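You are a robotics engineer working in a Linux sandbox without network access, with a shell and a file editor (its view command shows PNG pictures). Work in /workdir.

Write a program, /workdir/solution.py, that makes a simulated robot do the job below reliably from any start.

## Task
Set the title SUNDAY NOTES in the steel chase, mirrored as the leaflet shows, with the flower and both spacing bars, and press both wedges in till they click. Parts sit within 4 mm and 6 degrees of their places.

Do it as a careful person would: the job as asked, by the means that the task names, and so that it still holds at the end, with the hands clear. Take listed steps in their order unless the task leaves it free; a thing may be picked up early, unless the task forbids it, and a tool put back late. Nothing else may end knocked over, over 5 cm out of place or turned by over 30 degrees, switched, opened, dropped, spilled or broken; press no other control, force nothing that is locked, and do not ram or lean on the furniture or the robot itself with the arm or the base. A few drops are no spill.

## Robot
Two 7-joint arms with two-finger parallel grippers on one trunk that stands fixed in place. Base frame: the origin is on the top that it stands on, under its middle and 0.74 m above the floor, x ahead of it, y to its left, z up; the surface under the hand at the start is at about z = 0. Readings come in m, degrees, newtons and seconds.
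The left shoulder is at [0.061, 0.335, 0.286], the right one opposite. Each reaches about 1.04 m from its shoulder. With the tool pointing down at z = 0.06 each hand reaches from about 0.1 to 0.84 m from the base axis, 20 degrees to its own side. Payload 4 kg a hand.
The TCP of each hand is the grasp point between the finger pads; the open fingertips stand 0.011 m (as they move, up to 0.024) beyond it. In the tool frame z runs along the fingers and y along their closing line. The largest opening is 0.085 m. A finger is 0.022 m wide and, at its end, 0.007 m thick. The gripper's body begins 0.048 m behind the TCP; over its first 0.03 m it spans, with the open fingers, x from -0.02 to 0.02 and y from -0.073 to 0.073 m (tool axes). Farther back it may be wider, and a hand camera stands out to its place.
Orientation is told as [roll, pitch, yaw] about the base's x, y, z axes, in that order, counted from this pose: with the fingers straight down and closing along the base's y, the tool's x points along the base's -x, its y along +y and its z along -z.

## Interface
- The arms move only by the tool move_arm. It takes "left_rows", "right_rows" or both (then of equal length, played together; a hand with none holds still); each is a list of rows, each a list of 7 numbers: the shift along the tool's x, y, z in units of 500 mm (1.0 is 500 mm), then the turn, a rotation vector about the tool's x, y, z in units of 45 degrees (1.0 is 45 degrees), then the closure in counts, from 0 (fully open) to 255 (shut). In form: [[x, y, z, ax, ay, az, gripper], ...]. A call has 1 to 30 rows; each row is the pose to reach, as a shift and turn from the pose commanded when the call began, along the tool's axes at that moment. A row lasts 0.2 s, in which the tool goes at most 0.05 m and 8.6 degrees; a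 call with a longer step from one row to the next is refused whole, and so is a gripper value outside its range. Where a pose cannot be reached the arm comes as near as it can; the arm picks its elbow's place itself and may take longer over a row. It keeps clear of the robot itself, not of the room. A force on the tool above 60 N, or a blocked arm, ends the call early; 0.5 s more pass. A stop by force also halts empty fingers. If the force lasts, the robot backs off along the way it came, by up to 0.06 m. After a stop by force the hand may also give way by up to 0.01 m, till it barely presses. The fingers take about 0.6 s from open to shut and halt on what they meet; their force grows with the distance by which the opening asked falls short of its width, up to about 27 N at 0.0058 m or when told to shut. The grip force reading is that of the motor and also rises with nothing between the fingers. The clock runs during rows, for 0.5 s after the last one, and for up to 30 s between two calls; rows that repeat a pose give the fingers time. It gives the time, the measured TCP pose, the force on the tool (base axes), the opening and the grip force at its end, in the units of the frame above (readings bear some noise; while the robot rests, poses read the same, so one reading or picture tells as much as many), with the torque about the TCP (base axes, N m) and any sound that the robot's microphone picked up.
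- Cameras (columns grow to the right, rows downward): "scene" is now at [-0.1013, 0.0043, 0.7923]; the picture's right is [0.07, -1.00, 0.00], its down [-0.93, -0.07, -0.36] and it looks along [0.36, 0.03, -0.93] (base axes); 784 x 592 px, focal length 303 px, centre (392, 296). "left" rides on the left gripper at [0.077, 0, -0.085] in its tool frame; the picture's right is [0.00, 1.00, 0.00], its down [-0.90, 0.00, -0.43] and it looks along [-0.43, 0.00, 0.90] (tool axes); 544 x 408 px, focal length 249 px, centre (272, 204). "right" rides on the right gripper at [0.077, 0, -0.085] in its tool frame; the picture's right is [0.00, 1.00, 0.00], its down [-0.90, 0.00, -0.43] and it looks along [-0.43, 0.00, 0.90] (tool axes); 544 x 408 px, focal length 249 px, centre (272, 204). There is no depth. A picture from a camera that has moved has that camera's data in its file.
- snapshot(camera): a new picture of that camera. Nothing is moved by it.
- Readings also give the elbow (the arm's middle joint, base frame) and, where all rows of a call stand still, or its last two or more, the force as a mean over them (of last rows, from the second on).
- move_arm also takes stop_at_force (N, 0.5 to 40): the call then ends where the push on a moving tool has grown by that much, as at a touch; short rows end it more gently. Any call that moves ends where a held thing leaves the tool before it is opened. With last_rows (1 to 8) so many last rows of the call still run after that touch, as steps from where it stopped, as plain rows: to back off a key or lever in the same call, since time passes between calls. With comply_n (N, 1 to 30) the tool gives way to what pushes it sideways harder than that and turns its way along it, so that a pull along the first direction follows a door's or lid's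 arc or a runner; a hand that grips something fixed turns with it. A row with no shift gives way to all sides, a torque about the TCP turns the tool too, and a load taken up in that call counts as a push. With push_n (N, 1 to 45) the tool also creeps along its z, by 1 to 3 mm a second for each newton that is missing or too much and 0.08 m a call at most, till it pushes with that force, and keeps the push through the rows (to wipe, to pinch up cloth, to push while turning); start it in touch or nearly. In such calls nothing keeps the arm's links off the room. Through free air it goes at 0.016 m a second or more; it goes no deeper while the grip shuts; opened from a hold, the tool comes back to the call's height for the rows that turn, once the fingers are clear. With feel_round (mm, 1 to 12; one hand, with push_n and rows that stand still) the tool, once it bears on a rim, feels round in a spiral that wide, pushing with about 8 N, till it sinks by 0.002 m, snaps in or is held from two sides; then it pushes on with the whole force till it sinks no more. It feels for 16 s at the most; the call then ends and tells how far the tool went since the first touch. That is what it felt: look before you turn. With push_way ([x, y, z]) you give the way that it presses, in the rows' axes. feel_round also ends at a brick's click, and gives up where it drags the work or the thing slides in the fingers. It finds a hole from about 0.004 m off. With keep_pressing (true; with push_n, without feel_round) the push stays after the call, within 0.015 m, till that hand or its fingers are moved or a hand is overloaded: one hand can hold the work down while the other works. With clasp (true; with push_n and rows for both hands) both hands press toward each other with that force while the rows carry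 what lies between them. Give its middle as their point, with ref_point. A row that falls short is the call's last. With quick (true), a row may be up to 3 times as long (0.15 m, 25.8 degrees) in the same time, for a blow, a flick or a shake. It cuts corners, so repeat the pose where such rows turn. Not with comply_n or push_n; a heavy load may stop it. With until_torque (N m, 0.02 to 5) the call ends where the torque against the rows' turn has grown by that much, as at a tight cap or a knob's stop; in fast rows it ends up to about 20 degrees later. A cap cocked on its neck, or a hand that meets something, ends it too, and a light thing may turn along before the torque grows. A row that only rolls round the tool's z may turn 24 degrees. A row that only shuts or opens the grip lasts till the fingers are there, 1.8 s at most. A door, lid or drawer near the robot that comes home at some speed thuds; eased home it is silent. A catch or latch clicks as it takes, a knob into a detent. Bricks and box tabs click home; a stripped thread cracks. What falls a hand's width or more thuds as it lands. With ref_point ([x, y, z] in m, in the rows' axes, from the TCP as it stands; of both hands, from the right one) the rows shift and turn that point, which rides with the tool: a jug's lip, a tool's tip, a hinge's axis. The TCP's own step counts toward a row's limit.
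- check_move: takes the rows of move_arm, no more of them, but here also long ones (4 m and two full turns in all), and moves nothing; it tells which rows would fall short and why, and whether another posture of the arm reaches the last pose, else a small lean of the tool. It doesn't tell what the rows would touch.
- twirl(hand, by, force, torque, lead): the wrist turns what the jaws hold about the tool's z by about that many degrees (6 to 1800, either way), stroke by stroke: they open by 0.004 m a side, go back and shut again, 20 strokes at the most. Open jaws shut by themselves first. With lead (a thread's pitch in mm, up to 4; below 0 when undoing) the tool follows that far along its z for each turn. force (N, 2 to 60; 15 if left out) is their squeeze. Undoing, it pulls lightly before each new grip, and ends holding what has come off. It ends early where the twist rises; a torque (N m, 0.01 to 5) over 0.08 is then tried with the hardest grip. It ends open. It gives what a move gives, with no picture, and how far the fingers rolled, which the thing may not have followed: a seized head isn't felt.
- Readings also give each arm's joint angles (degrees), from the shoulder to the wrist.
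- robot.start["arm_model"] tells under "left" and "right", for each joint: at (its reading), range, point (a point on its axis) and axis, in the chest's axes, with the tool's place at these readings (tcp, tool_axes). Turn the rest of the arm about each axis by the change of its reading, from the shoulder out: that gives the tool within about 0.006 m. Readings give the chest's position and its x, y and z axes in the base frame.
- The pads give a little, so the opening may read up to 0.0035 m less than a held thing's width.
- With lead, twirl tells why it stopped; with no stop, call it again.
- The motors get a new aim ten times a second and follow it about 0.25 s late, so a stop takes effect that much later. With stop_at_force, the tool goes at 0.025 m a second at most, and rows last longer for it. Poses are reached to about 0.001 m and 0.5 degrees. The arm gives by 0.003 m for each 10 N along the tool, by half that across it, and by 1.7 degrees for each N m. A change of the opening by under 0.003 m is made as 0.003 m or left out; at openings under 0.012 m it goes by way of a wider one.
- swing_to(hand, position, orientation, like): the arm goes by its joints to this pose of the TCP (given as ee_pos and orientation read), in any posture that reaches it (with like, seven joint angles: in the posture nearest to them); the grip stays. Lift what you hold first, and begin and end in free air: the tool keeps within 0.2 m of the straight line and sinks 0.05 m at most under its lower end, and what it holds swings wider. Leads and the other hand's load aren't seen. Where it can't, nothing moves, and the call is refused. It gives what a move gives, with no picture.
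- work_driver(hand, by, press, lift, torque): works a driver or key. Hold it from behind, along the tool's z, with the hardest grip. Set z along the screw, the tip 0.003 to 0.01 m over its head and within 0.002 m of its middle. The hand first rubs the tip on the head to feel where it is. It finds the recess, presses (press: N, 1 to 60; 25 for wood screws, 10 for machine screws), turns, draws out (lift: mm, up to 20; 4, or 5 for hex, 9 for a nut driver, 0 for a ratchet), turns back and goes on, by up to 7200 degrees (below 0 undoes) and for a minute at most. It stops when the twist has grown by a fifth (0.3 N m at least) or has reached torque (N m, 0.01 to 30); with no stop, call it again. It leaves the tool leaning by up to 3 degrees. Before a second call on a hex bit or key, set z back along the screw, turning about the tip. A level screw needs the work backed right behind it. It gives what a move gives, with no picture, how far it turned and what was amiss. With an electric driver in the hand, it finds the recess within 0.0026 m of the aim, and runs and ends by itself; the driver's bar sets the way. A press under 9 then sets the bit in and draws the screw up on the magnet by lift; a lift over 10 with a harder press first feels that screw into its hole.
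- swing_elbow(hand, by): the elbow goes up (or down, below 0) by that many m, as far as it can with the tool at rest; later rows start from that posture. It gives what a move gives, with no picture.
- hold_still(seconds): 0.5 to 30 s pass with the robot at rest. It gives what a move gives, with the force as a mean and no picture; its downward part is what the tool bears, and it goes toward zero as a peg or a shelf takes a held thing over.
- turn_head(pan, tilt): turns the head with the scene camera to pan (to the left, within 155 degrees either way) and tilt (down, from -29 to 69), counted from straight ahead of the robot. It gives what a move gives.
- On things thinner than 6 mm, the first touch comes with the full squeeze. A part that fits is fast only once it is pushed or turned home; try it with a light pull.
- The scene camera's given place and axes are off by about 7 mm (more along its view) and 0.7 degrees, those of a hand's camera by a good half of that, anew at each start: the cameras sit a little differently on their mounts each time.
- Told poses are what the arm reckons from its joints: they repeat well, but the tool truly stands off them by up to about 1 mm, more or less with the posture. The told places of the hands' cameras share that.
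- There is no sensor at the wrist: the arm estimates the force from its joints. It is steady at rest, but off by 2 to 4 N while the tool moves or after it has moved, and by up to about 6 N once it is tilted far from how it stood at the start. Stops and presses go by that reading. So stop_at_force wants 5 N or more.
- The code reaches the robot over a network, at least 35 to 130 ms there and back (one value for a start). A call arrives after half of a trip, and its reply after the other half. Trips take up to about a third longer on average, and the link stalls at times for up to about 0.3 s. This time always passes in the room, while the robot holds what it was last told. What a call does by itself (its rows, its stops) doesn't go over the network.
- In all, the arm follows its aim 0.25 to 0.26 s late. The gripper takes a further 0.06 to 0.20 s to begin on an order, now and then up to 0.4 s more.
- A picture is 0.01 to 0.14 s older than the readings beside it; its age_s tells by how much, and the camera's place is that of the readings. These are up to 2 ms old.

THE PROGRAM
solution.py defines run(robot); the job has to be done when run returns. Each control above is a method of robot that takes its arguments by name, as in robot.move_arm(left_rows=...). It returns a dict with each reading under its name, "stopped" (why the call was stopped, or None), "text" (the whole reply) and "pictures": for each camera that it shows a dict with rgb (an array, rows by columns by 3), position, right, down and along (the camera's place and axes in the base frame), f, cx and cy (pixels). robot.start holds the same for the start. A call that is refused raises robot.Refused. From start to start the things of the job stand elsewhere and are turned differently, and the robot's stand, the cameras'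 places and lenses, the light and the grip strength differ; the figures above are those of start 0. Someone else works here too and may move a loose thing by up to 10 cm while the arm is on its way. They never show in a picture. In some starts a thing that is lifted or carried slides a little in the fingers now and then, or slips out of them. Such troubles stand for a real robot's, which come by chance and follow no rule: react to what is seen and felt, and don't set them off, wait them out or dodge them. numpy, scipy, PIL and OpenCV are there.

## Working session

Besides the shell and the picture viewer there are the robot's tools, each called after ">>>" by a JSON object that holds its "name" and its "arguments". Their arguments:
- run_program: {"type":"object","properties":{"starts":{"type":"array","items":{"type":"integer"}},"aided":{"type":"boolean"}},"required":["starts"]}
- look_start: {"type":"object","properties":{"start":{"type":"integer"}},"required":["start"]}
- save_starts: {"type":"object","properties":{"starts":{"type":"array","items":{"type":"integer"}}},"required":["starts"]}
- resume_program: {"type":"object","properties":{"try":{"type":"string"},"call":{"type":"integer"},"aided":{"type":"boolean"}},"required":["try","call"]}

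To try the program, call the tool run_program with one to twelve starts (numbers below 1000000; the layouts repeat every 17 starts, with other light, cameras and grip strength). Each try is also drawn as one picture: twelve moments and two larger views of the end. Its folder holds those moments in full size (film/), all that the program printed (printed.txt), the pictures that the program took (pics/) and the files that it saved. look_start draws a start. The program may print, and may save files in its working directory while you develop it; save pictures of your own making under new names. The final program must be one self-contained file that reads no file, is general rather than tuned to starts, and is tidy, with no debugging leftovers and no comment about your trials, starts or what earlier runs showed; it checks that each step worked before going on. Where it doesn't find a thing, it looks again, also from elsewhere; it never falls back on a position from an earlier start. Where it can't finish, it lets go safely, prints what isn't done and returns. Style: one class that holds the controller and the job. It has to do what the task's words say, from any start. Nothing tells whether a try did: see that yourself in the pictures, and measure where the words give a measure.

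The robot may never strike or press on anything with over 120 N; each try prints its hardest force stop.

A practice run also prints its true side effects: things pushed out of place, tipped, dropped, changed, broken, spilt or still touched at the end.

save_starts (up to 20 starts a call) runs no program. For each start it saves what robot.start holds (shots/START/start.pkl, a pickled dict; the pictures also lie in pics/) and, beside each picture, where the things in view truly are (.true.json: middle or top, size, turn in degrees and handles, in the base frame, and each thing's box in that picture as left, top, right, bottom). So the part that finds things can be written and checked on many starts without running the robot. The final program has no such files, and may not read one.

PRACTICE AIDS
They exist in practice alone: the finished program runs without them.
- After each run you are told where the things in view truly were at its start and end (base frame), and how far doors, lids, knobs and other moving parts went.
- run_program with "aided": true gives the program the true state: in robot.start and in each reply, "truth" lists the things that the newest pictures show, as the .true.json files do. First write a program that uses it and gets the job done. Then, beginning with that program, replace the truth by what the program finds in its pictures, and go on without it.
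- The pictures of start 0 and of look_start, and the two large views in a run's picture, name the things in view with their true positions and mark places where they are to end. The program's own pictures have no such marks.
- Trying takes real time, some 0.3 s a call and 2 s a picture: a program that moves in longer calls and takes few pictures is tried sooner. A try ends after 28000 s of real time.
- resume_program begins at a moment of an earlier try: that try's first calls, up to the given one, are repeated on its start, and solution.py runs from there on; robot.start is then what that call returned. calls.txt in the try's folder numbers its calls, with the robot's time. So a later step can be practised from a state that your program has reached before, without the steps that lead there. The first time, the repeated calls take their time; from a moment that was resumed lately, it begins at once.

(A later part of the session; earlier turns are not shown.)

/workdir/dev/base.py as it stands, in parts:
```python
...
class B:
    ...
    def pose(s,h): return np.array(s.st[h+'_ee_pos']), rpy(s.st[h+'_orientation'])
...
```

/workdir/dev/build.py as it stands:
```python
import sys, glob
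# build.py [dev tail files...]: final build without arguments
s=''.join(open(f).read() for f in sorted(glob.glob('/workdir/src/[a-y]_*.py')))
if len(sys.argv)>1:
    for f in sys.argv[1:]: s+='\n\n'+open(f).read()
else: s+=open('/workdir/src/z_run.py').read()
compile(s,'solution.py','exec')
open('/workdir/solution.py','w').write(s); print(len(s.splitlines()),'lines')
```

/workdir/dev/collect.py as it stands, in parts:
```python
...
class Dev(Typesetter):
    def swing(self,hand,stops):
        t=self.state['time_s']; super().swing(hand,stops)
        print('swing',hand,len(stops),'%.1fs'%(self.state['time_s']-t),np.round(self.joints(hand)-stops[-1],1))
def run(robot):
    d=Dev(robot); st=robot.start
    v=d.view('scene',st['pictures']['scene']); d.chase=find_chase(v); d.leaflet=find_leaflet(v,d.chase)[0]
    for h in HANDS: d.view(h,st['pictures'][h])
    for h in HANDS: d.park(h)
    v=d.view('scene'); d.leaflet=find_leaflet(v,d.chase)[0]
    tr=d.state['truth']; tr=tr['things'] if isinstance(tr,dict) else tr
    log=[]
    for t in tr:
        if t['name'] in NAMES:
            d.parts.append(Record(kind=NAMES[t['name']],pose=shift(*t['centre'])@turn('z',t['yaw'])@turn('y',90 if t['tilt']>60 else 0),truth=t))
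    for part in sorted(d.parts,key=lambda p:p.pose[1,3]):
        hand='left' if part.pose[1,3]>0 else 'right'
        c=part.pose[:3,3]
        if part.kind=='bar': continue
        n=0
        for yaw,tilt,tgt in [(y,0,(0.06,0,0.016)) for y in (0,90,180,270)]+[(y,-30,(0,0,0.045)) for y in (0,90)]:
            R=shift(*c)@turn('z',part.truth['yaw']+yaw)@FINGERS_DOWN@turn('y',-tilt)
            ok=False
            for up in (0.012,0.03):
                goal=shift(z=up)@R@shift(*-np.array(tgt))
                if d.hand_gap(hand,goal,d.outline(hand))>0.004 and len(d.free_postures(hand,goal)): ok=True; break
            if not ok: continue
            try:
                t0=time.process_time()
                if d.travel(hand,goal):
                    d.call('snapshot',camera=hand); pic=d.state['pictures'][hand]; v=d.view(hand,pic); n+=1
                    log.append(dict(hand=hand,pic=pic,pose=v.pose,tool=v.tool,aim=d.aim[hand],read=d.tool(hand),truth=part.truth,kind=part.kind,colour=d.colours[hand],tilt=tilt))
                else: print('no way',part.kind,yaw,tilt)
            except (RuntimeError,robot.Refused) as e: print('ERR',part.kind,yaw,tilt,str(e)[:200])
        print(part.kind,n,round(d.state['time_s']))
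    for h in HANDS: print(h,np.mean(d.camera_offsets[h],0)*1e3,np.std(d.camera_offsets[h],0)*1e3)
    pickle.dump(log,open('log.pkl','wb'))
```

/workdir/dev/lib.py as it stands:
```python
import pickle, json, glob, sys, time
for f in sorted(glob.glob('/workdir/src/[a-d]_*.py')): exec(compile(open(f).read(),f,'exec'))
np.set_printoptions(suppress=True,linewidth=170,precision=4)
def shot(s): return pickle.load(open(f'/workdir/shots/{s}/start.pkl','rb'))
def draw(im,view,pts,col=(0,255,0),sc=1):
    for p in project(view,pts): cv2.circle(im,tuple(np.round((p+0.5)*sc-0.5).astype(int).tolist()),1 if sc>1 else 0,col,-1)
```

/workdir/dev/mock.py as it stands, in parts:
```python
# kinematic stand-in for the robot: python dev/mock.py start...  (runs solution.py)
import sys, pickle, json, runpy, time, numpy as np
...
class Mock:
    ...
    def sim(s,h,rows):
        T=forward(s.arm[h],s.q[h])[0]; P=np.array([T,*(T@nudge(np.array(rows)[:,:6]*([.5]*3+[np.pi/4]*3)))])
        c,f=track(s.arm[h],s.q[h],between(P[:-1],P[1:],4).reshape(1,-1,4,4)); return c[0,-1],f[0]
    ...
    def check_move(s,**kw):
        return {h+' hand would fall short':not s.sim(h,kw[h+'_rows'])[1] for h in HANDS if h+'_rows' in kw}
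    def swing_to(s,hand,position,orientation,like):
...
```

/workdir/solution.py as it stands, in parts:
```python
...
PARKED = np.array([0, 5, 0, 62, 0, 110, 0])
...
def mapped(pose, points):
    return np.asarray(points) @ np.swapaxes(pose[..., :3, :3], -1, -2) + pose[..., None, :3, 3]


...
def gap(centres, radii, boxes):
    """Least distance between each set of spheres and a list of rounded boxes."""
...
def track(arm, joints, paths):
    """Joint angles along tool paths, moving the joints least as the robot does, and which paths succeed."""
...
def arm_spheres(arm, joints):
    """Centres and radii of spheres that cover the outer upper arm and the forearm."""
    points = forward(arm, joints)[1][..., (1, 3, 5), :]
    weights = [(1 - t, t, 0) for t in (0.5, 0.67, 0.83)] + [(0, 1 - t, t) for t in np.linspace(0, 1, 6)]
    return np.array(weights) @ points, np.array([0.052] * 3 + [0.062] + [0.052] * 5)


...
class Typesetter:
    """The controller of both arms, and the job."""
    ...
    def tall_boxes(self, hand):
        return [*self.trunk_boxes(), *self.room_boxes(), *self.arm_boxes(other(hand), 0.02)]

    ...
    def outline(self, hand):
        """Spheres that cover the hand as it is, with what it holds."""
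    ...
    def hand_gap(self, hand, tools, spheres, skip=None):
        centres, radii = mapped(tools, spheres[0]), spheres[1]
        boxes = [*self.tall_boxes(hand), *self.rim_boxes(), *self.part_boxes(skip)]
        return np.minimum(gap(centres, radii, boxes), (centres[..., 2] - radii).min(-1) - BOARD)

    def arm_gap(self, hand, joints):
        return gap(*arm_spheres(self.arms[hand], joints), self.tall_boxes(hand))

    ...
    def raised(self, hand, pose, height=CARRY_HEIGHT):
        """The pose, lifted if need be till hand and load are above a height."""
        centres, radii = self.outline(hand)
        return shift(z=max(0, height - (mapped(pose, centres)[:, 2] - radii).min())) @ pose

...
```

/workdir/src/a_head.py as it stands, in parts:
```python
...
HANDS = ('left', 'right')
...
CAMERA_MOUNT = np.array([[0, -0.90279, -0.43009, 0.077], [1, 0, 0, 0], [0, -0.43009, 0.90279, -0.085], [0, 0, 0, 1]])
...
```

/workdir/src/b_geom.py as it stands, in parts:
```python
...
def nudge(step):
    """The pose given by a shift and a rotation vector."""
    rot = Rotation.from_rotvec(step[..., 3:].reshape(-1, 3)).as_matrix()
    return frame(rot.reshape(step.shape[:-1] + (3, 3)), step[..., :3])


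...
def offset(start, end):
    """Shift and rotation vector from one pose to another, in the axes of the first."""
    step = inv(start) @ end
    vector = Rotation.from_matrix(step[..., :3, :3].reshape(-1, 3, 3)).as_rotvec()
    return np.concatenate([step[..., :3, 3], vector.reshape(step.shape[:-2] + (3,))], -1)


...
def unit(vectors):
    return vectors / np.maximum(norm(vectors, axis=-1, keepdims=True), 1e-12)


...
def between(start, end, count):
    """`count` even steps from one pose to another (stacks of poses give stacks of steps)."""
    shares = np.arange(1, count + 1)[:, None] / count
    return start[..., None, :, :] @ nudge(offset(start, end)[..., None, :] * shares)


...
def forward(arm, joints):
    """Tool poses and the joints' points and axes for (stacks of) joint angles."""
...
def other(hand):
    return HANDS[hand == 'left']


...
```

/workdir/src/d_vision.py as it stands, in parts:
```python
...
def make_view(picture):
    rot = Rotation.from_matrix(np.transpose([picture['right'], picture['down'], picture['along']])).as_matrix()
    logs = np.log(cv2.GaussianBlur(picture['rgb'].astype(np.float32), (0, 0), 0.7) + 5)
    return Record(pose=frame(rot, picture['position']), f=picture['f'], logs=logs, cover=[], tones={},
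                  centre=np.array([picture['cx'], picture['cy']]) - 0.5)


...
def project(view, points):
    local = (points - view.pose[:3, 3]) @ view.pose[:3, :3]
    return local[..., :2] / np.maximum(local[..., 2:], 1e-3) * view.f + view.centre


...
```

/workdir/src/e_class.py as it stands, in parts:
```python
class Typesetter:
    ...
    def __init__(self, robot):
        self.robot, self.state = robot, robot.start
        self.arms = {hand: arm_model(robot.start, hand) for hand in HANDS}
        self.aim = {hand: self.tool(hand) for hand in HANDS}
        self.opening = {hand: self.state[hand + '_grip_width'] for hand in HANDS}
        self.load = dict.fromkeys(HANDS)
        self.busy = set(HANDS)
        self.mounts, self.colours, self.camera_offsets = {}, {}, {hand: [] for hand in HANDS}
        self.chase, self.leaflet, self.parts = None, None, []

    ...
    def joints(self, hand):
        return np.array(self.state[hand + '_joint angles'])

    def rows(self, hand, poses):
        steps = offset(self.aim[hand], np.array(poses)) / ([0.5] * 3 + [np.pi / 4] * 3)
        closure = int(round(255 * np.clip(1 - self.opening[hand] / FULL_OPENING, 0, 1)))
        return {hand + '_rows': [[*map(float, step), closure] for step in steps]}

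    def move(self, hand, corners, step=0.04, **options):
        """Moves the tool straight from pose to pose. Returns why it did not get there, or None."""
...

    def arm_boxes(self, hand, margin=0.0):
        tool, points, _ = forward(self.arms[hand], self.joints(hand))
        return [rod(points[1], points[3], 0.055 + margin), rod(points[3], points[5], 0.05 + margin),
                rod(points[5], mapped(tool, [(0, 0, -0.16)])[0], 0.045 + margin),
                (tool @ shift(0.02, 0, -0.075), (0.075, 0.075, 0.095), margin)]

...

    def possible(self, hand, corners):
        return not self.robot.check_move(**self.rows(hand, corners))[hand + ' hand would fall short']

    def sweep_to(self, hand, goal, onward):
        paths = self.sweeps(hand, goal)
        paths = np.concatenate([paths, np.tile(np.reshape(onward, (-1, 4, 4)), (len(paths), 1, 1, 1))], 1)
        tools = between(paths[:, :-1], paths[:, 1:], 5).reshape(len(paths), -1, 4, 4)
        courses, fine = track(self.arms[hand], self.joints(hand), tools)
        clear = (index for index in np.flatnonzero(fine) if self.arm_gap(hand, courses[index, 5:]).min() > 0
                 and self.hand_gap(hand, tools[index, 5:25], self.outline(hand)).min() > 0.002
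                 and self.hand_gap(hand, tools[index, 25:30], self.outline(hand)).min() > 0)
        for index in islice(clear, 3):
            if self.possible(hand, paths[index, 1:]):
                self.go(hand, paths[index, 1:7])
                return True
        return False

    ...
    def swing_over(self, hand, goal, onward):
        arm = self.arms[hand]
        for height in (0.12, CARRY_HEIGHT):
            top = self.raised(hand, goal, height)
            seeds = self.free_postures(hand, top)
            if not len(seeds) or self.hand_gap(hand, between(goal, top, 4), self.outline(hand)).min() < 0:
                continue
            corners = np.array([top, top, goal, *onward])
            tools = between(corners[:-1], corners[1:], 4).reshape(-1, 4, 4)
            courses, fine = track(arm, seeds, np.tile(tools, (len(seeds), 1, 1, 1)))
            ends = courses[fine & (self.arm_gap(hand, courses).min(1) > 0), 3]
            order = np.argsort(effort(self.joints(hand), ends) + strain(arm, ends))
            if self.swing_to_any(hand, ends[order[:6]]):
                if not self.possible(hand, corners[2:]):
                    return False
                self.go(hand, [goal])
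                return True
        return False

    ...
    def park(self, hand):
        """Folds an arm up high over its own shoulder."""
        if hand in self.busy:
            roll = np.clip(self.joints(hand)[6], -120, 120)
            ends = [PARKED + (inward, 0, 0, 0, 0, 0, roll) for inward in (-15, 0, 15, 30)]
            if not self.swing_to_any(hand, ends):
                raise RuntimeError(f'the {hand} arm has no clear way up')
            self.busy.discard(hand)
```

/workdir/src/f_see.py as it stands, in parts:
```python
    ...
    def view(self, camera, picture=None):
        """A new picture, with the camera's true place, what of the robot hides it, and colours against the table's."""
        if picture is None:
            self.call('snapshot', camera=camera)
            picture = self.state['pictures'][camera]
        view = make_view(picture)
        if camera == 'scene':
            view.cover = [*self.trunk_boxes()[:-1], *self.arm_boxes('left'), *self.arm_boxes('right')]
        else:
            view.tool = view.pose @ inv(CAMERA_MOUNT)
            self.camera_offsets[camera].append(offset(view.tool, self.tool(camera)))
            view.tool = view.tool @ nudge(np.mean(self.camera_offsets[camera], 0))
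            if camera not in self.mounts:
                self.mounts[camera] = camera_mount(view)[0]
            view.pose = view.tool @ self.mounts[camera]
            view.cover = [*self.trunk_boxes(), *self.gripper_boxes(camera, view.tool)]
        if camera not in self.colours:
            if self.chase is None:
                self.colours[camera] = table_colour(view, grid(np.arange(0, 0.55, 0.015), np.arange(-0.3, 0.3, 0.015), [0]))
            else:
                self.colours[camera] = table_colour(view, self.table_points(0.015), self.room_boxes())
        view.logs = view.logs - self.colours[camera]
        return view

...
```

```bash
cd /workdir && tail -5 runs/007_start10/printed.txt | cut -c1-300; grep -n "short" runs/007_start10/printed.txt | cut -c1-600; python - <<'EOF'
p='src/e_class.py'; s=open(p).read()
s=s.replace("return not self.robot.check_move(**self.rows(hand, corners))[hand + ' hand would fall short']","return hand + ' hand would fall short' not in self.robot.check_move(**self.rows(hand, corners))")
open(p,'w').write(s)
p='dev/mock.py'; s=open(p).read()
s=s.replace("return {h+' hand would fall short':not s.sim(h,kw[h+'_rows'])[1] for h in HANDS if h+'_rows' in kw}","return {h+' hand would fall short':1 for h in HANDS if h+'_rows' in kw and not s.sim(h,kw[h+'_rows'])[1]}")
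open(p,'w').write(s)
p='dev/collect.py'; s=open(p).read()
s=s.replace("def run(robot):","""    def possible(self,hand,corners):
        r=self.robot.check_move(**self.rows(hand, corners))
        if hand+' hand would fall short' in r or not hasattr(self,'once'): print('CHECK',r['text'][:300]); self.once=1
        return hand+' hand would fall short' not in r
def run(robot):""")
open(p,'w').write(s)
EOF
python dev/build.py dev/collect.py
```

```text
0.01 [ 7.5  3.4 -2.9] [-0.2 -0.1 -0.3] [-0.2 -0.1 -0.2] [0.3, -0.2, 0.1] [0.0, -0.7, 0.9]
0.01 [-2.3 -2.3 -9.9] [-0.2 -0.3 -0. ] [-0.2 -0.3  0.3] [0.3, -0.2, 0.1] [0.7, -0.8, 1.0]
0.025 [-24.    9.3  -7.5] [-0.  -0.1 -0.2] [ 0.2 -0.1 -0.2] [0.3, -0.2, 0.1] [1.7, 0.1, 0.8]
0.025 [-9.4 -5.6 18.2] [-0.2 -0.2  0.7] [-0.5  0.  -0.4] [-0.1, 0.1, 0.1] [1.0, -0.4, 0.1]
0.025 [-11.1   1.3   9.5] [ 0.9 -0.3  0.2] [ 0.8 -0.1 -0.1] [-0.1, 0.1, 0.1] [1.2, -0.6, -0.8]
21:dict_keys(['stopped', 'text', 'right hand would fall short', 'truth', 'pictures']) right hand would fall short: row 5, 6 (row 5: the arm would meet the robot's body; short by 0.017 m and 0.0 degrees; no clear posture reaches the last pose from here; it does with the tool turned by [21.0, 21.0, 0.0] degrees about the base axes)
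22:right hand would fall short: row 3, 4, 5, 6 (row 3: joint 4 at its end (1 is at the shoulder); short by 0.036 m and 0.0 degrees; no clear posture reaches the last pose from here; it does with the tool turned by [11.0, -11.0, 0.0] degrees about the base axes)
736 lines
```

>>> {"name": "run_program", "arguments": {"starts": [9,12], "aided": true}}

```text
start 9: the program ran to its end; ended at 386 s after 238 calls; force stops 0; side effects: none; picture: runs/011_start9/film.png
truly, at the start (base frame, m): letter s block middle [0.238, -0.361, 0.017], turned 5.0 degrees; letter u block middle [0.305, -0.041, 0.016], turned 49.0 degrees; letter n block middle [0.229, -0.189, 0.012], turned -111.0 degrees; letter d block middle [0.196, 0.051, 0.012], turned -126.0 degrees; letter a block middle [0.297, 0.156, 0.017], turned 99.0 degrees; letter y block middle [0.445, -0.19, 0.012], turned 90.0 degrees; spacing bar middle [0.239, 0.366, 0.007], turned -167.0 degrees; letter n block middle [0.476, 0.257, 0.012], turned -86.0 degrees; letter o block middle [0.496, -0.052, 0.012], turned 13.0 degrees; letter t block middle [0.408, -0.09, 0.012], turned -4.0 degrees; letter e block middle [0.44, -0.031, 0.012], turned -126.0 degrees; letter s block middle [0.176, -0.106, 0.012], turned -13.0 degrees; flower block middle [0.497, -0.231, 0.012], turned -59.0 degrees; spacing bar middle [0.539, -0.33, 0.007], turned 135.0 degrees; locking wedge middle [0.114, 0.0, 0.009], turned 26.0 degrees; locking wedge middle [0.452, 0.078, 0.009], turned 179.0 degrees
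truly, at the end (base frame, m): letter s block middle [0.238, -0.361, 0.017], turned 5.0 degrees; letter u block middle [0.305, -0.041, 0.016], turned 49.0 degrees; letter n block middle [0.229, -0.189, 0.012], turned -111.0 degrees; letter d block middle [0.196, 0.051, 0.012], turned -126.0 degrees; letter a block middle [0.297, 0.156, 0.017], turned 99.0 degrees; letter y block middle [0.445, -0.19, 0.012], turned 90.0 degrees; spacing bar middle [0.239, 0.366, 0.007], turned -167.0 degrees; letter n block middle [0.476, 0.257, 0.012], turned -86.0 degrees; letter o block middle [0.496, -0.052, 0.012], turned 13.0 degrees; letter t block middle [0.408, -0.09, 0.012], turned -4.0 degrees; letter e block middle [0.44, -0.031, 0.012], turned -126.0 degrees; letter s block middle [0.176, -0.106, 0.012], turned -13.0 degrees; flower block middle [0.497, -0.231, 0.012], turned -59.0 degrees; spacing bar middle [0.539, -0.33, 0.007], turned 135.0 degrees; locking wedge middle [0.114, 0.0, 0.009], turned 26.0 degrees; locking wedge middle [0.452, 0.078, 0.009], turned 179.0 degrees
e)
CHECK right hand would fall short: row 4, 5 (row 4: joint 6, 7 at its end (1 is at the shoulder); short by 0.003 m and 60.0 degrees; another posture of the arm reaches the last pose)
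swing right 1 14.2s [-0.  -0.1 -0.3  0.1  0.3 -0.  -0.4]
T 6 186
O 4 204
swing right 1 15.4s [ 0.7 -0.1  1.2  0.  -0.7 -0.5  0.9]
U 6 242
CHECK right hand would fall short: row 4, 5, 6 (row 4: joint 7 at its end (1 is at the shoulder); short by 0.008 m and 116.0 degrees; another posture of the arm reaches the last pose)
CHECK right hand would fall short: row 4, 5, 6 (row 4: joint 7 at its end (1 is at the shoulder); short by 0.006 m and 109.0 degrees; another posture of the arm reaches the last pose)
CHECK right hand would fall short: row 4, 5, 6 (row 4: joint 6, 7 at its end (1 is at the shoulder); short by 0.006 m and 91.0 degrees; another posture of the arm reaches the last pose)
swing right 1 13.9s [ 2.  -0.5  3.3  0.  -2.4 -0.5  1.9]
E 6 280
swing right 1 9.9s [-1.6  0.6 -2.6  0.1  2.1  0.3 -2.1]
wedge 3 300
D 0 300
swing right 1 4.6s [-1.4 -0.2 -1.9  0.1  0.3 -0.1 -0.2]
CHECK left hand would fall short: row 4, 5 (row 4: joint 7 at its end (1 is at the shoulder); short by 0.003 m and 48.0 degrees; another posture of the arm reaches the last pose)
CHECK left hand would fall short: row 4, 5 (row 4: joint 7 at its end (1 is at the shoulder); short by 0.004 m and 37.0 degrees; another posture of the arm reaches the last pose)
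CHECK left hand would fall short: row 4, 5 (row 4: joint 7 at its end (1 is at the shoulder); short by 0.014 m and 57.0 degrees; another posture of the arm reaches the last pose)
swing left 1 13.7s [ 0.1 -0.1  0.7 -0.  -0.8 -0.1  0.9]
wedge 5 342
A 2 349
CHECK left hand would fall short: row 4, 5, 6 (row 4: joint 6, 7 at its end (1 is at the shoulder); short by 0.007 m and 103.0 degrees; another posture of the arm reaches the last pose)
CHECK left hand would fall short: row 4, 5, 6 (row 4: joint 6, 7 at its end (1 is at the shoulder); short by 0.007 m and 103.0 degrees; another posture of the arm reaches the last pose)
CHECK left hand would fall short: row 4, 5, 6 (row 4: joint 7 at its end (1 is at the shoulder); short by 0.053 m and 149.0 degrees; another posture of the arm reaches the last pose)
swing left 1 13.6s [-0.7 -0.  -0.8 -0.2  0.4  0.3 -0.3]
N 6 386
left [0.285  0.1198 0.5173 0.2088 0.1471 0.2418] [0.7072 0.7044 0.2685 0.4779 0.5047 0.3265]
right [ 0.0958 -0.1406 -0.0966  0.1689  0.3664  0.1763] [0.4895 0.4743 0.2476 0.6555 0.712  0.5796]

start 12: the program ran to its end; ended at 435 s after 247 calls; force stops 0; side effects: none; picture: runs/011_start12/film.png
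truly, at the start (base frame, m): letter s block middle [0.582, -0.215, 0.012], turned 176.0 degrees; letter u block middle [0.405, 0.13, 0.012], turned 110.0 degrees; letter n block middle [0.182, -0.341, 0.012], turned -177.0 degrees; letter d block middle [0.188, 0.056, 0.012], turned 139.0 degrees; letter a block middle [0.453, 0.297, 0.012], turned 167.0 degrees; letter y block middle [0.133, -0.221, 0.012], turned 165.0 degrees; spacing bar middle [0.317, 0.495, 0.007], turned -59.0 degrees; letter n block middle [0.273, 0.255, 0.017], turned 66.0 degrees; letter o block middle [0.302, -0.402, 0.012], turned -174.0 degrees; letter t block middle [0.194, -0.039, 0.012], turned -37.0 degrees; letter e block middle [0.316, 0.105, 0.016], turned 131.0 degrees; letter s block middle [0.46, 0.196, 0.012], turned -153.0 degrees; flower block middle [0.381, -0.178, 0.017], turned 136.0 degrees; spacing bar middle [0.423, -0.024, 0.007], turned 123.0 degrees; locking wedge middle [0.485, 0.086, 0.009], turned -171.0 degrees; locking wedge middle [0.349, 0.195, 0.009], turned -176.0 degrees
truly, at the end (base frame, m): letter s block middle [0.582, -0.215, 0.012], turned 176.0 degrees; letter u block middle [0.405, 0.13, 0.012], turned 110.0 degrees; letter n block middle [0.182, -0.341, 0.012], turned -177.0 degrees; letter d block middle [0.188, 0.056, 0.012], turned 139.0 degrees; letter a block middle [0.453, 0.297, 0.012], turned 167.0 degrees; letter y block middle [0.133, -0.221, 0.012], turned 165.0 degrees; spacing bar middle [0.317, 0.495, 0.007], turned -59.0 degrees; letter n block middle [0.273, 0.255, 0.017], turned 66.0 degrees; letter o block middle [0.302, -0.402, 0.012], turned -174.0 degrees; letter t block middle [0.194, -0.039, 0.012], turned -37.0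 degrees; letter e block middle [0.316, 0.105, 0.016], turned 131.0 degrees; letter s block middle [0.46, 0.196, 0.012], turned -153.0 degrees; flower block middle [0.381, -0.178, 0.017], turned 136.0 degrees; spacing bar middle [0.423, -0.024, 0.007], turned 123.0 degrees; locking wedge middle [0.485, 0.086, 0.009], turned -171.0 degrees; locking wedge middle [0.349, 0.195, 0.009], turned -176.0 degrees
; short by 0.019 m and 113.0 degrees; another posture of the arm reaches the last pose)
CHECK left hand would fall short: row 4, 5, 6 (row 4: joint 6, 7 at its end (1 is at the shoulder); short by 0.022 m and 126.0 degrees; another posture of the arm reaches the last pose)
swing left 1 13.1s [-1.5  0.1 -1.7 -0.2  0.8  0.2 -0.7]
wedge 4 332
CHECK left hand would fall short: row 4, 5, 6 (row 4: joint 6, 7 at its end (1 is at the shoulder); short by 0.009 m and 130.0 degrees; another posture of the arm reaches the last pose)
CHECK left hand would fall short: row 4, 5, 6 (row 4: joint 6, 7 at its end (1 is at the shoulder); short by 0.013 m and 133.0 degrees; another posture of the arm reaches the last pose)
CHECK left hand would fall short: row 4, 5, 6 (row 4: joint 6, 7 at its end (1 is at the shoulder); short by 0.027 m and 151.0 degrees; another posture of the arm reaches the last pose)
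swing left 1 12.6s [-2.6 -0.6 -3.7 -0.   2.2 -0.6 -2.4]
S 6 368
swing left 1 4.0s [ 0.2  0.   0.   0.1  0.2 -0.1 -0.4]
swing left 1 10.9s [-1.7  0.1 -2.   0.1  0.6 -0.5 -0.9]
N 2 389
CHECK left hand would fall short: row 4, 5, 6 (row 4: joint 7 at its end (1 is at the shoulder); short by 0.006 m and 79.0 degrees; another posture of the arm reaches the last pose)
CHECK left hand would fall short: row 4, 5, 6 (row 4: joint 6, 7 at its end (1 is at the shoulder); short by 0.029 m and 103.0 degrees; another posture of the arm reaches the last pose)
CHECK left hand would fall short: row 4, 5, 6 (row 4: joint 6, 7 at its end (1 is at the shoulder); short by 0.004 m and 78.0 degrees; another posture of the arm reaches the last pose)
swing left 1 14.1s [ 0.  -0.   0.3 -0.  -0.4  0.2  0.4]
CHECK left hand would fall short: row 5, 6 (row 5: joint 6, 7 at its end (1 is at the shoulder); short by 0.001 m and 12.0 degrees; another posture of the arm reaches the last pose)
CHECK left hand would fall short: row 5, 6 (row 5: joint 6, 7 at its end (1 is at the shoulder); short by 0.007 m and 9.0 degrees; another posture of the arm reaches the last pose)
CHECK left hand would fall short: row 5, 6 (row 5: joint 6, 7 at its end (1 is at the shoulder); short by 0.001 m and 14.0 degrees; another posture of the arm reaches the last pose)
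swing left 1 12.9s [ 0.8  0.1  1.3  0.1 -0.9 -0.4  1. ]
A 5 435
left [-0.011   0.0079  0.1963 -0.1377  0.4729 -0.3981] [0.5097 0.5162 0.339  0.862  1.2125 0.703 ]
right [ 0.1026  0.06   -0.1832 -0.0172  0.4735 -0.5864] [0.3638 0.4223 0.2175 1.0838 0.8102 0.4497]
```

```bash
cd /workdir && cat > dev/t5.py <<'EOF'
exec(open('/workdir/dev/lib.py').read())
for run in ('011_start9','011_start12'):
    L=pickle.load(open(f'runs/{run}/log.pkl','rb'))
    for h in HANDS:
        l=[x for x in L if x['hand']==h]
        told=np.array([make_view(x['pic']).pose@inv(CAMERA_MOUNT) for x in l]); rd=np.array([x['read'] for x in l]); aim=np.array([x['aim'] for x in l])
        for n,A in (('read',rd),('aim',aim)):
            d=(A-told)[:,:3,3]*1e3; r=Rotation.from_matrix(A[:,:3,:3]@told[:,:3,:3].transpose(0,2,1)).as_rotvec()*1e3
            print(run,h,n,len(l),d.mean(0),d.std(0),r.mean(0),r.std(0))
L=pickle.load(open(f'runs/011_start12/log.pkl','rb'))
ims=[]
for x in L[:60]:
    v=make_view(x['pic']); v.pose=x['pose']
    c=project(v,np.array(x['truth']['centre'])).astype(int)
    im=cv2.getRectSubPix(x['pic']['rgb'][:,:,::-1].copy(),(130,130),(float(c[0]),float(c[1])))
    ims.append(np.clip(im*1.5,0,255).astype(np.uint8))
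while len(ims)%12: ims.append(ims[0]*0)
cv2.imwrite('dev/m1.png',np.vstack([np.hstack(ims[i:i+12]) for i in range(0,len(ims),12)]))
EOF
python dev/t5.py; fc-list 2>/dev/null | head; find / -name "*.ttf" -o -name "*.otf" 2>/dev/null | head -30
```

```text
011_start9 left read 13 [-0.344   0.9745 -0.4462] [0.2023 0.1877 0.1722] [-0.4417  0.0861 -0.2964] [0.3262 0.5155 0.2885]
011_start9 left aim 13 [-0.5493  0.919  -0.2318] [0.3182 0.2714 0.3537] [-1.595   1.4309 -0.9391] [2.173  1.8267 1.7286]
011_start9 right read 43 [ 0.4561 -0.4997  0.0877] [0.1744 0.2053 0.1746] [-0.2899  0.3084 -0.1827] [0.5887 0.6891 0.6334]
011_start9 right aim 43 [ 0.4624 -0.5314  0.0945] [0.3066 0.3755 0.3232] [-0.831   0.1065  0.6123] [1.9503 2.439  2.1748]
011_start12 left read 33 [-0.2854 -0.592  -0.27  ] [0.2076 0.2404 0.2708] [ 1.1489 -0.2008  0.3939] [0.6909 0.7667 0.7519]
011_start12 left aim 33 [-0.27   -0.5572 -0.2649] [0.4376 0.4058 0.37  ] [ 0.5923 -0.4624  0.6259] [2.0087 2.3591 1.7534]
011_start12 right read 18 [0.125  0.4864 0.1737] [0.2521 0.1778 0.1754] [ 0.9269 -0.5342  0.6063] [0.6112 0.7195 0.4744]
011_start12 right aim 18 [0.186  0.6129 0.2815] [0.2691 0.3742 0.3872] [ 1.593  -0.9713 -0.2473] [1.6732 1.5537 2.5178]
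```

View /workdir/dev/m1.png

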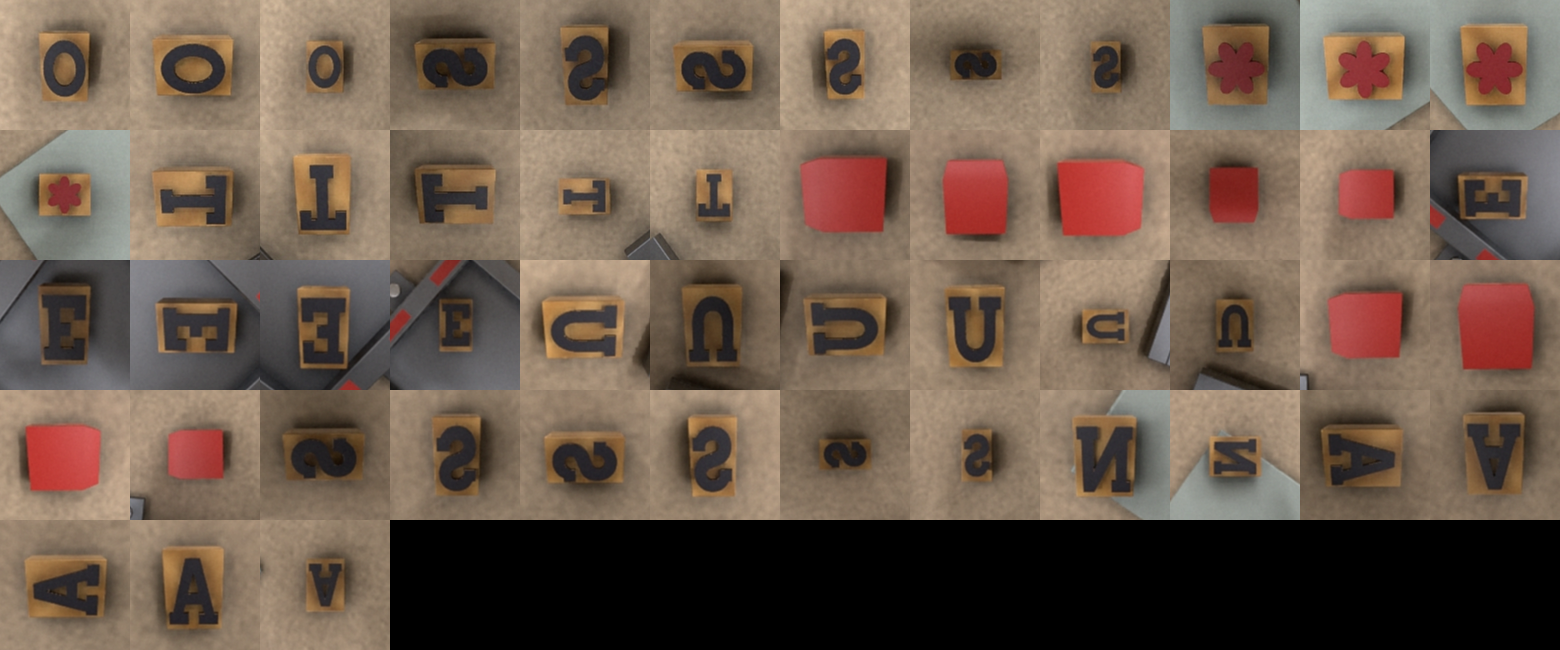

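```bash
cd /workdir && python - <<'EOF'
p='src/e_class.py'; s=open(p).read()
s=s.replace('''        steps = offset(self.aim[hand], np.array(poses)) / ([0.5] * 3 + [np.pi / 4] * 3)
        closure''','''        steps = offset(self.aim[hand], np.array(poses))
        for before, spin in zip(steps[:, 3:], steps[1:, 3:]):
            spin[:] = min(spin, spin - 2 * np.pi * unit(spin), key=lambda vector: norm(vector - before))
        steps /= [0.5] * 3 + [np.pi / 4] * 3
        closure''')
s=s.replace('''        self.busy = set(HANDS)
''','''        self.busy, self.resting = set(HANDS), {hand: self.joints(hand) for hand in HANDS}
''')
s=s.replace('''    def arm_boxes(self, hand, margin=0.0):
        tool, points, _ = forward(self.arms[hand], self.joints(hand))
''','''    def arm_boxes(self, hand, margin=0.0):
        """An arm as it stands while it is not at work."""
        tool, points, _ = forward(self.arms[hand], self.resting[hand])
''')
s=s.replace('''            self.busy.discard(hand)
''','''            self.busy.discard(hand)
            self.resting[hand] = self.joints(hand)
''')
s=s.replace('''            if self.possible(hand, paths[index, 1:]):''','''            if self.possible(hand, paths[index]):''')
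s=s.replace('''    def possible(self, hand, corners):
        return hand + ' hand would fall short' not in self.robot.check_move(**self.rows(hand, corners))''','''    def possible(self, hand, corners):
        """Whether the robot itself finds that it can go through some poses, the first being where it is."""
        poses = between(corners[:-1], corners[1:], 3).reshape(-1, 4, 4)
        return hand + ' hand would fall short' not in self.robot.check_move(**self.rows(hand, poses))''')
s=s.replace("if not self.possible(hand, corners[2:]):","if not self.possible(hand, corners[1:]):")
open(p,'w').write(s)
p='src/f_see.py'; s=open(p).read()
s=s.replace('''            self.camera_offsets[camera].append(offset(view.tool, self.tool(camera)))
            view.tool = view.tool @ nudge(np.mean(self.camera_offsets[camera], 0))
''','''            self.camera_offsets[camera].append(self.tool(camera)[:3, 3] - view.tool[:3, 3])
            view.tool[:3, 3] += np.mean(self.camera_offsets[camera], 0)
''')
open(p,'w').write(s)
p='dev/collect.py'; s=open(p).read()
s=s.replace("r=self.robot.check_move(**self.rows(hand, corners))","r=self.robot.check_move(**self.rows(hand, between(corners[:-1], corners[1:], 3).reshape(-1, 4, 4)))")
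s=s.replace("        hand='left' if part.pose[1,3]>0 else 'right'\n","        hand='left' if part.pose[1,3]>0 else 'right'\n        if norm((part.pose[:3,3]-d.arms[hand].points[1])[:2])<0.3: hand=other(hand)\n")
s=s.replace("        if part.kind=='bar': continue\n","")
s=s.replace("[(y,-30,(0,0,0.045)) for y in (0,90)]","[(0,0,(0,0,0.045)),(90,0,(0,0,0.045)),(45,0,(0.07,0,0.08)),(90,30,(0.0,0,0.04)),(180,30,(0,0,0.04))]")
s=s.replace("for y in (0,90,180,270)]","for y in ((0,90,180,270) if part.kind not in ('bar','wedge') else ())]")
s=s.replace("print('swing',hand,len(stops),'%.1fs'%(self.state['time_s']-t),np.round(self.joints(hand)-stops[-1],1))","")
s=s.replace("print(part.kind,n,round(d.state['time_s']))","print(part.kind,n,round(d.state['time_s']),end='; ')")
open(p,'w').write(s)
EOF
python dev/build.py dev/collect.py; sed -i 's/P=np.array(\[T,\*(T@nudge(np.array(rows)\[:,:6\]\*(\[.5\]\*3+\[np.pi\/4\]\*3)))\])/P=np.array([T,*(T@nudge(np.array(rows)[:,:6]*([.5]*3+[np.pi\/4]*3)))])/' dev/mock.py; sed -i "s/return {h+' hand would fall short':1 for h in HANDS if h+'_rows' in kw and not s.sim(h,kw\[h+'_rows'\])\[1\]}/return {'text':'mock',**{h+' hand would fall short':1 for h in HANDS if h+'_rows' in kw and not s.sim(h,kw[h+'_rows'])[1]}}/" dev/mock.py; python dev/mock.py 11 0
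```

```text
743 lines
CHECK mock
bar 3 24; wedge 5 53; N 8 99; ERR S 0 0 the left arm has no clear way up
ERR S 90 0 the left arm has no clear way up
ERR S 180 0 the left arm has no clear way up
ERR S 270 0 the left arm has no clear way up
ERR S 0 0 the left arm has no clear way up
ERR S 90 0 the left arm has no clear way up
ERR S 45 0 the left arm has no clear way up
ERR S 180 30 the left arm has no clear way up
S 0 99; ERR Y 0 0 the left arm has no clear way up
ERR Y 90 0 the left arm has no clear way up
ERR Y 270 0 the left arm has no clear way up
ERR Y 0 0 the left arm has no clear way up
ERR Y 90 0 the left arm has no clear way up
ERR Y 45 0 the left arm has no clear way up
ERR Y 90 30 the left arm has no clear way up
ERR Y 180 30 the left arm has no clear way up
Y 0 99; ERR * 0 0 the left arm has no clear way up
ERR * 90 0 the left arm has no clear way up
ERR * 180 0 the left arm has no clear way up
ERR * 270 0 the left arm has no clear way up
ERR * 0 0 the left arm has no clear way up
ERR * 90 0 the left arm has no clear way up
ERR * 45 0 the left arm has no clear way up
ERR * 90 30 the left arm has no clear way up
* 0 99; O 6 120; wedge 3 146; T 9 184; S 8 225; MOCK: path fails right [ 78.  47.  16.  95. 125. -54. 130.]
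U 7 251; bar 3 275; A 2 298; D 0 298; N 8 345; left [-0.0379 -0.0015 -0.0187] [0.1899 0.0076 0.0922]
right [0.0113 0.0048 0.006 ] [0.0691 0.0294 0.038 ]
start 11 sim 345 s, 167 calls, cpu 7 s
CHECK mock
S 4 26; * 7 60; bar 5 85; T 8 128; O 8 167; N 8 205; Y 9 245; wedge 4 274; A 9 320; bar 5 342; U 9 391; D 9 429; wedge 5 446; S 4 477; ERR E 0 0 the right arm has no clear way up
ERR E 90 0 the right arm has no clear way up
ERR E 180 0 the right arm has no clear way up
ERR E 270 0 the right arm has no clear way up
ERR E 0 0 the right arm has no clear way up
ERR E 90 0 the right arm has no clear way up
ERR E 45 0 the right arm has no clear way up
ERR E 90 30 the right arm has no clear way up
ERR E 180 30 the right arm has no clear way up
E 0 477; ERR N 0 0 the right arm has no clear way up
ERR N 90 0 the right arm has no clear way up
ERR N 180 0 the right arm has no clear way up
ERR N 270 0 the right arm has no clear way up
ERR N 0 0 the right arm has no clear way up
ERR N 90 0 the right arm has no clear way up
ERR N 45 0 the right arm has no clear way up
ERR N 90 30 the right arm has no clear way up
ERR N 180 30 the right arm has no clear way up
N 0 477; left [ 0.0059  0.0208 -0.0069] [0.0402 0.1407 0.0448]
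right [-0.0066 -0.0095  0.0033] [0.0462 0.0658 0.0248]
start 0 sim 477 s, 242 calls, cpu 9 s
```

>>> {"name": "run_program", "arguments": {"starts": [11,0], "aided": true}}

```text
start 11: the program ran to its end; ended at 362 s after 230 calls; force stops 0; side effects: none; picture: runs/012_start11/film.png
truly, at the start (base frame, m): letter s block middle [0.479, -0.058, 0.012], turned 136.0 degrees; letter u block middle [0.083, 0.205, 0.012], turned -23.0 degrees; letter n block middle [0.026, -0.162, 0.012], turned -42.0 degrees; letter d block middle [0.306, 0.424, 0.017], turned 113.0 degrees; letter a block middle [0.213, 0.38, 0.017], turned 5.0 degrees; letter y block middle [0.189, -0.034, 0.017], turned 87.0 degrees; spacing bar middle [0.26, 0.291, 0.007], turned 178.0 degrees; letter n block middle [0.403, 0.503, 0.012], turned -47.0 degrees; letter o block middle [0.139, 0.025, 0.012], turned 28.0 degrees; letter t block middle [0.24, 0.11, 0.016], turned 167.0 degrees; letter s block middle [0.119, 0.141, 0.012], turned 104.0 degrees; flower block middle [0.403, -0.026, 0.012], turned 2.0 degrees; spacing bar middle [0.33, -0.304, 0.007], turned -9.0 degrees; locking wedge middle [0.385, -0.166, 0.009], turned 31.0 degrees; locking wedge middle [0.076, 0.089, 0.009], turned 9.0 degrees; type board middle [0.255, 0.425, 0.003], turned -90.0 degrees
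truly, at the end (base frame, m): letter s block middle [0.479, -0.058, 0.012], turned 136.0 degrees; letter u block middle [0.083, 0.205, 0.012], turned -23.0 degrees; letter n block middle [0.026, -0.162, 0.012], turned -42.0 degrees; letter d block middle [0.306, 0.424, 0.017], turned 113.0 degrees; letter a block middle [0.213, 0.38, 0.017], turned 5.0 degrees; letter y block middle [0.189, -0.034, 0.017], turned 87.0 degrees; spacing bar middle [0.26, 0.291, 0.007], turned 178.0 degrees; letter n block middle [0.403, 0.503, 0.012], turned -47.0 degrees; letter o block middle [0.134, 0.108, 0.012], turned 29.0 degrees; letter t block middle [0.24, 0.11, 0.016], turned 167.0 degrees; letter e block middle [0.184, 0.599, 0.012], turned 98.0 degrees; letter s block middle [0.119, 0.141, 0.012], turned 104.0 degrees; flower block middle [0.403, -0.026, 0.012], turned 2.0 degrees; spacing bar middle [0.33, -0.304, 0.007], turned -9.0 degrees; locking wedge middle [0.385, -0.166, 0.009], turned 31.0 degrees; locking wedge middle [0.076, 0.089, 0.009], turned 9.0 degrees
CHECK every row is in reach
bar 3 27; wedge 5 58; N 8 111; ERR S 0 0 the left arm has no clear way up
ERR S 90 0 the left arm has no clear way up
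ERR S 180 0 the left arm has no clear way up
ERR S 270 0 the left arm has no clear way up
ERR S 0 0 the left arm has no clear way up
ERR S 90 0 the left arm has no clear way up
ERR S 45 0 the left arm has no clear way up
ERR S 180 30 the left arm has no clear way up
S 0 111; ERR Y 0 0 the left arm has no clear way up
ERR Y 90 0 the left arm has no clear way up
ERR Y 270 0 the left arm has no clear way up
ERR Y 0 0 the left arm has no clear way up
ERR Y 90 0 the left arm has no clear way up
ERR Y 45 0 the left arm has no clear way up
ERR Y 90 30 the left arm has no clear way up
ERR Y 180 30 the left arm has no clear way up
Y 0 111; ERR * 0 0 the left arm has no clear way up
ERR * 90 0 the left arm has no clear way up
ERR * 180 0 the left arm has no clear way up
ERR * 270 0 the left arm has no clear way up
ERR * 0 0 the left arm has no clear way up
ERR * 90 0 the left arm has no clear way up
ERR * 45 0 the left arm has no clear way up
ERR * 90 30 the left arm has no clear way up
* 0 111; O 6 133; wedge 3 162; T 9 203; S 8 250; CHECK right hand would fall short: row 13, 14, 15, 16, 17, 18 (row 13: the arm would meet the other arm; short by 0.004 m and 6.0 degrees; another posture of the arm reaches the last pose)
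CHECK right hand would fall short: row 6, 7, 8, 9, 10, 11, 12, 13, 14, 15, 16, 17, 18 (row 6: the arm would meet the robot's body; short by 0.0 m and 5.0 degrees; another posture of the arm reaches the last pose)
CHECK right hand would fall short: row 10, 11, 12, 13, 14, 15, 16, 17, 18 (row 10: the arm would meet the robot's body; short by 0.008 m and 5.0 degrees; another posture of the arm reaches the last pose)
U 7 291; bar 3 301; A 2 312; D 0 312; N 8 362; left [-1.1333 -0.1272 -0.4788] [0.2532 0.229  0.2165]
right [0.3448 0.3744 0.0819] [0.3617 0.2763 0.2705]

start 0: the program ran to its end; ended at 504 s after 340 calls; force stops 0; side effects: none; picture: runs/012_start0/film.png
truly, at the start (base frame, m): letter s block middle [0.333, -0.353, 0.009], turned 76.0 degrees; letter u block middle [0.505, 0.194, 0.012], turned -69.0 degrees; letter n block middle [0.365, -0.081, 0.012], turned -123.0 degrees; letter d block middle [0.448, 0.206, 0.012], turned 96.0 degrees; letter a block middle [0.17, 0.143, 0.012], turned -103.0 degrees; letter y block middle [0.49, -0.057, 0.012], turned -158.0 degrees; spacing bar middle [0.291, 0.188, 0.007], turned -163.0 degrees; letter n block middle [0.512, 0.429, 0.012], turned 119.0 degrees; letter o block middle [0.115, -0.162, 0.012], turned 104.0 degrees; letter t block middle [0.336, -0.196, 0.017], turned 7.0 degrees; letter e block middle [0.468, 0.356, 0.012], turned 88.0 degrees; letter s block middle [0.331, 0.351, 0.017], turned -56.0 degrees; flower block middle [0.256, -0.306, 0.017], turned 19.0 degrees; spacing bar middle [0.474, -0.215, 0.007], turned 132.0 degrees; locking wedge middle [0.188, 0.016, 0.009], turned -130.0 degrees; locking wedge middle [0.517, 0.294, 0.009], turned 154.0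 degrees
truly, at the end (base frame, m): letter u block middle [0.505, 0.194, 0.012], turned -69.0 degrees; letter n block middle [0.365, -0.081, 0.012], turned -123.0 degrees; letter d block middle [0.448, 0.206, 0.012], turned 96.0 degrees; letter a block middle [0.17, 0.143, 0.012], turned -103.0 degrees; letter y block middle [0.49, -0.057, 0.012], turned -158.0 degrees; spacing bar middle [0.291, 0.188, 0.007], turned -163.0 degrees; letter n block middle [0.512, 0.429, 0.012], turned 119.0 degrees; letter o block middle [0.115, -0.162, 0.012], turned 104.0 degrees; letter t block middle [0.336, -0.196, 0.017], turned 7.0 degrees; letter e block middle [0.468, 0.356, 0.012], turned 88.0 degrees; letter s block middle [0.331, 0.351, 0.017], turned -56.0 degrees; flower block middle [0.256, -0.306, 0.017], turned 19.0 degrees; spacing bar middle [0.455, -0.283, 0.007], turned 132.0 degrees; locking wedge middle [0.188, 0.016, 0.009], turned -130.0 degrees; locking wedge middle [0.517, 0.294, 0.009], turned 154.0 degrees; type board middle [0.271, 0.363, 0.003], turned -68.0 degrees
CHECK every row is in reach
S 4 31; * 7 66; bar 5 92; T 8 134; O 8 176; N 8 219; Y 9 259; wedge 4 290; A 9 339; bar 5 360; U 9 409; D 9 447; wedge 5 470; S 4 504; ERR E 0 0 the right arm has no clear way up
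ERR E 90 0 the right arm has no clear way up
ERR E 180 0 the right arm has no clear way up
ERR E 270 0 the right arm has no clear way up
ERR E 0 0 the right arm has no clear way up
ERR E 90 0 the right arm has no clear way up
ERR E 45 0 the right arm has no clear way up
ERR E 90 30 the right arm has no clear way up
ERR E 180 30 the right arm has no clear way up
E 0 504; ERR N 0 0 the right arm has no clear way up
ERR N 90 0 the right arm has no clear way up
ERR N 180 0 the right arm has no clear way up
ERR N 270 0 the right arm has no clear way up
ERR N 0 0 the right arm has no clear way up
ERR N 90 0 the right arm has no clear way up
ERR N 45 0 the right arm has no clear way up
ERR N 90 30 the right arm has no clear way up
ERR N 180 30 the right arm has no clear way up
N 0 504; left [ 0.5415  0.9592 -0.4421] [0.2489 0.2339 0.1527]
right [-0.1046 -0.3978  0.0853] [0.2648 0.2607 0.2033]
```

```bash
cd /workdir; cat > /tmp/dbg.py <<'EOF'
def _park(self,hand,_p=Typesetter.park):
    try: _p(self,hand)
    except RuntimeError:
        arm=self.arms[hand]; q=self.joints(hand); print('q',q.round(),self.aim[hand][:3,3],self.aim[hand][:3,2])
        lift=self.raised(hand,self.aim[hand],0.14); course,fine=track(arm,q,between(self.aim[hand],lift,4)[None]); print(fine,course[0,-1].round())
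        end=PARKED+(0,0,0,0,0,0,q[6]); J=np.linspace(course[0,-1],end,12)
        print(self.arm_gap(hand,J),self.hand_gap(hand,forward(arm,J)[0],self.outline(hand)))
        c=mapped(forward(arm,J)[0],self.outline(hand)[0])
        for i,b in enumerate(self.tall_boxes(hand)): 
            g=gap(c,self.outline(hand)[1],[b]).min(); g2=gap(*arm_spheres(arm,J),[b]).min()
            if min(g,g2)<0.01: print(i,g,g2)
        raise SystemExit
Typesetter.park=_park
EOF
python dev/build.py dev/collect.py /tmp/dbg.py; python dev/mock.py 11; python dev/mock.py 0
```

```text
758 lines
CHECK mock
bar 3 24; wedge 5 53; N 8 99; q [ 94.  64. -24.  59.  32.  91.  13.] [ 0.0126 -0.1769  0.0586] [ 0.3346  0.3716 -0.866 ]
[ True] [ 94.  57. -25.  54.  30. 101.  17.]
[ 0.04   -0.0495 -0.0577  0.0262  0.0901  0.111   0.1105  0.1099  0.1094  0.109   0.1087  0.1085] [ 0.0237 -0.0549 -0.0358  0.0451  0.1075  0.1584  0.2165  0.2124  0.1926  0.1852  0.193   0.2154]
1 -0.026725719114105855 0.09145519671238106
10 -0.054912463261463026 -0.05771752815414428
CHECK mock
S 4 26; * 7 60; bar 5 85; T 8 128; O 8 167; N 8 205; Y 9 245; wedge 4 274; A 9 320; bar 5 342; U 9 391; D 9 429; wedge 5 446; S 4 477; q [ 51.  63. -11.  55. 158. -53.  81.] [0.3422 0.3344 0.0636] [-0.2796  0.4145 -0.866 ]
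[ True] [ 52.  57. -10.  51. 158. -62.  76.]
[0.0905 0.1127 0.1123 0.112  0.1116 0.1111 0.1107 0.1102 0.1098 0.1094 0.109  0.1087] [ 0.0961  0.0994  0.0646  0.0555 -0.0337 -0.0761 -0.0743 -0.0505  0.0133  0.1032  0.195   0.2916]
6 -0.07608994087770203 0.19248237401411147
```

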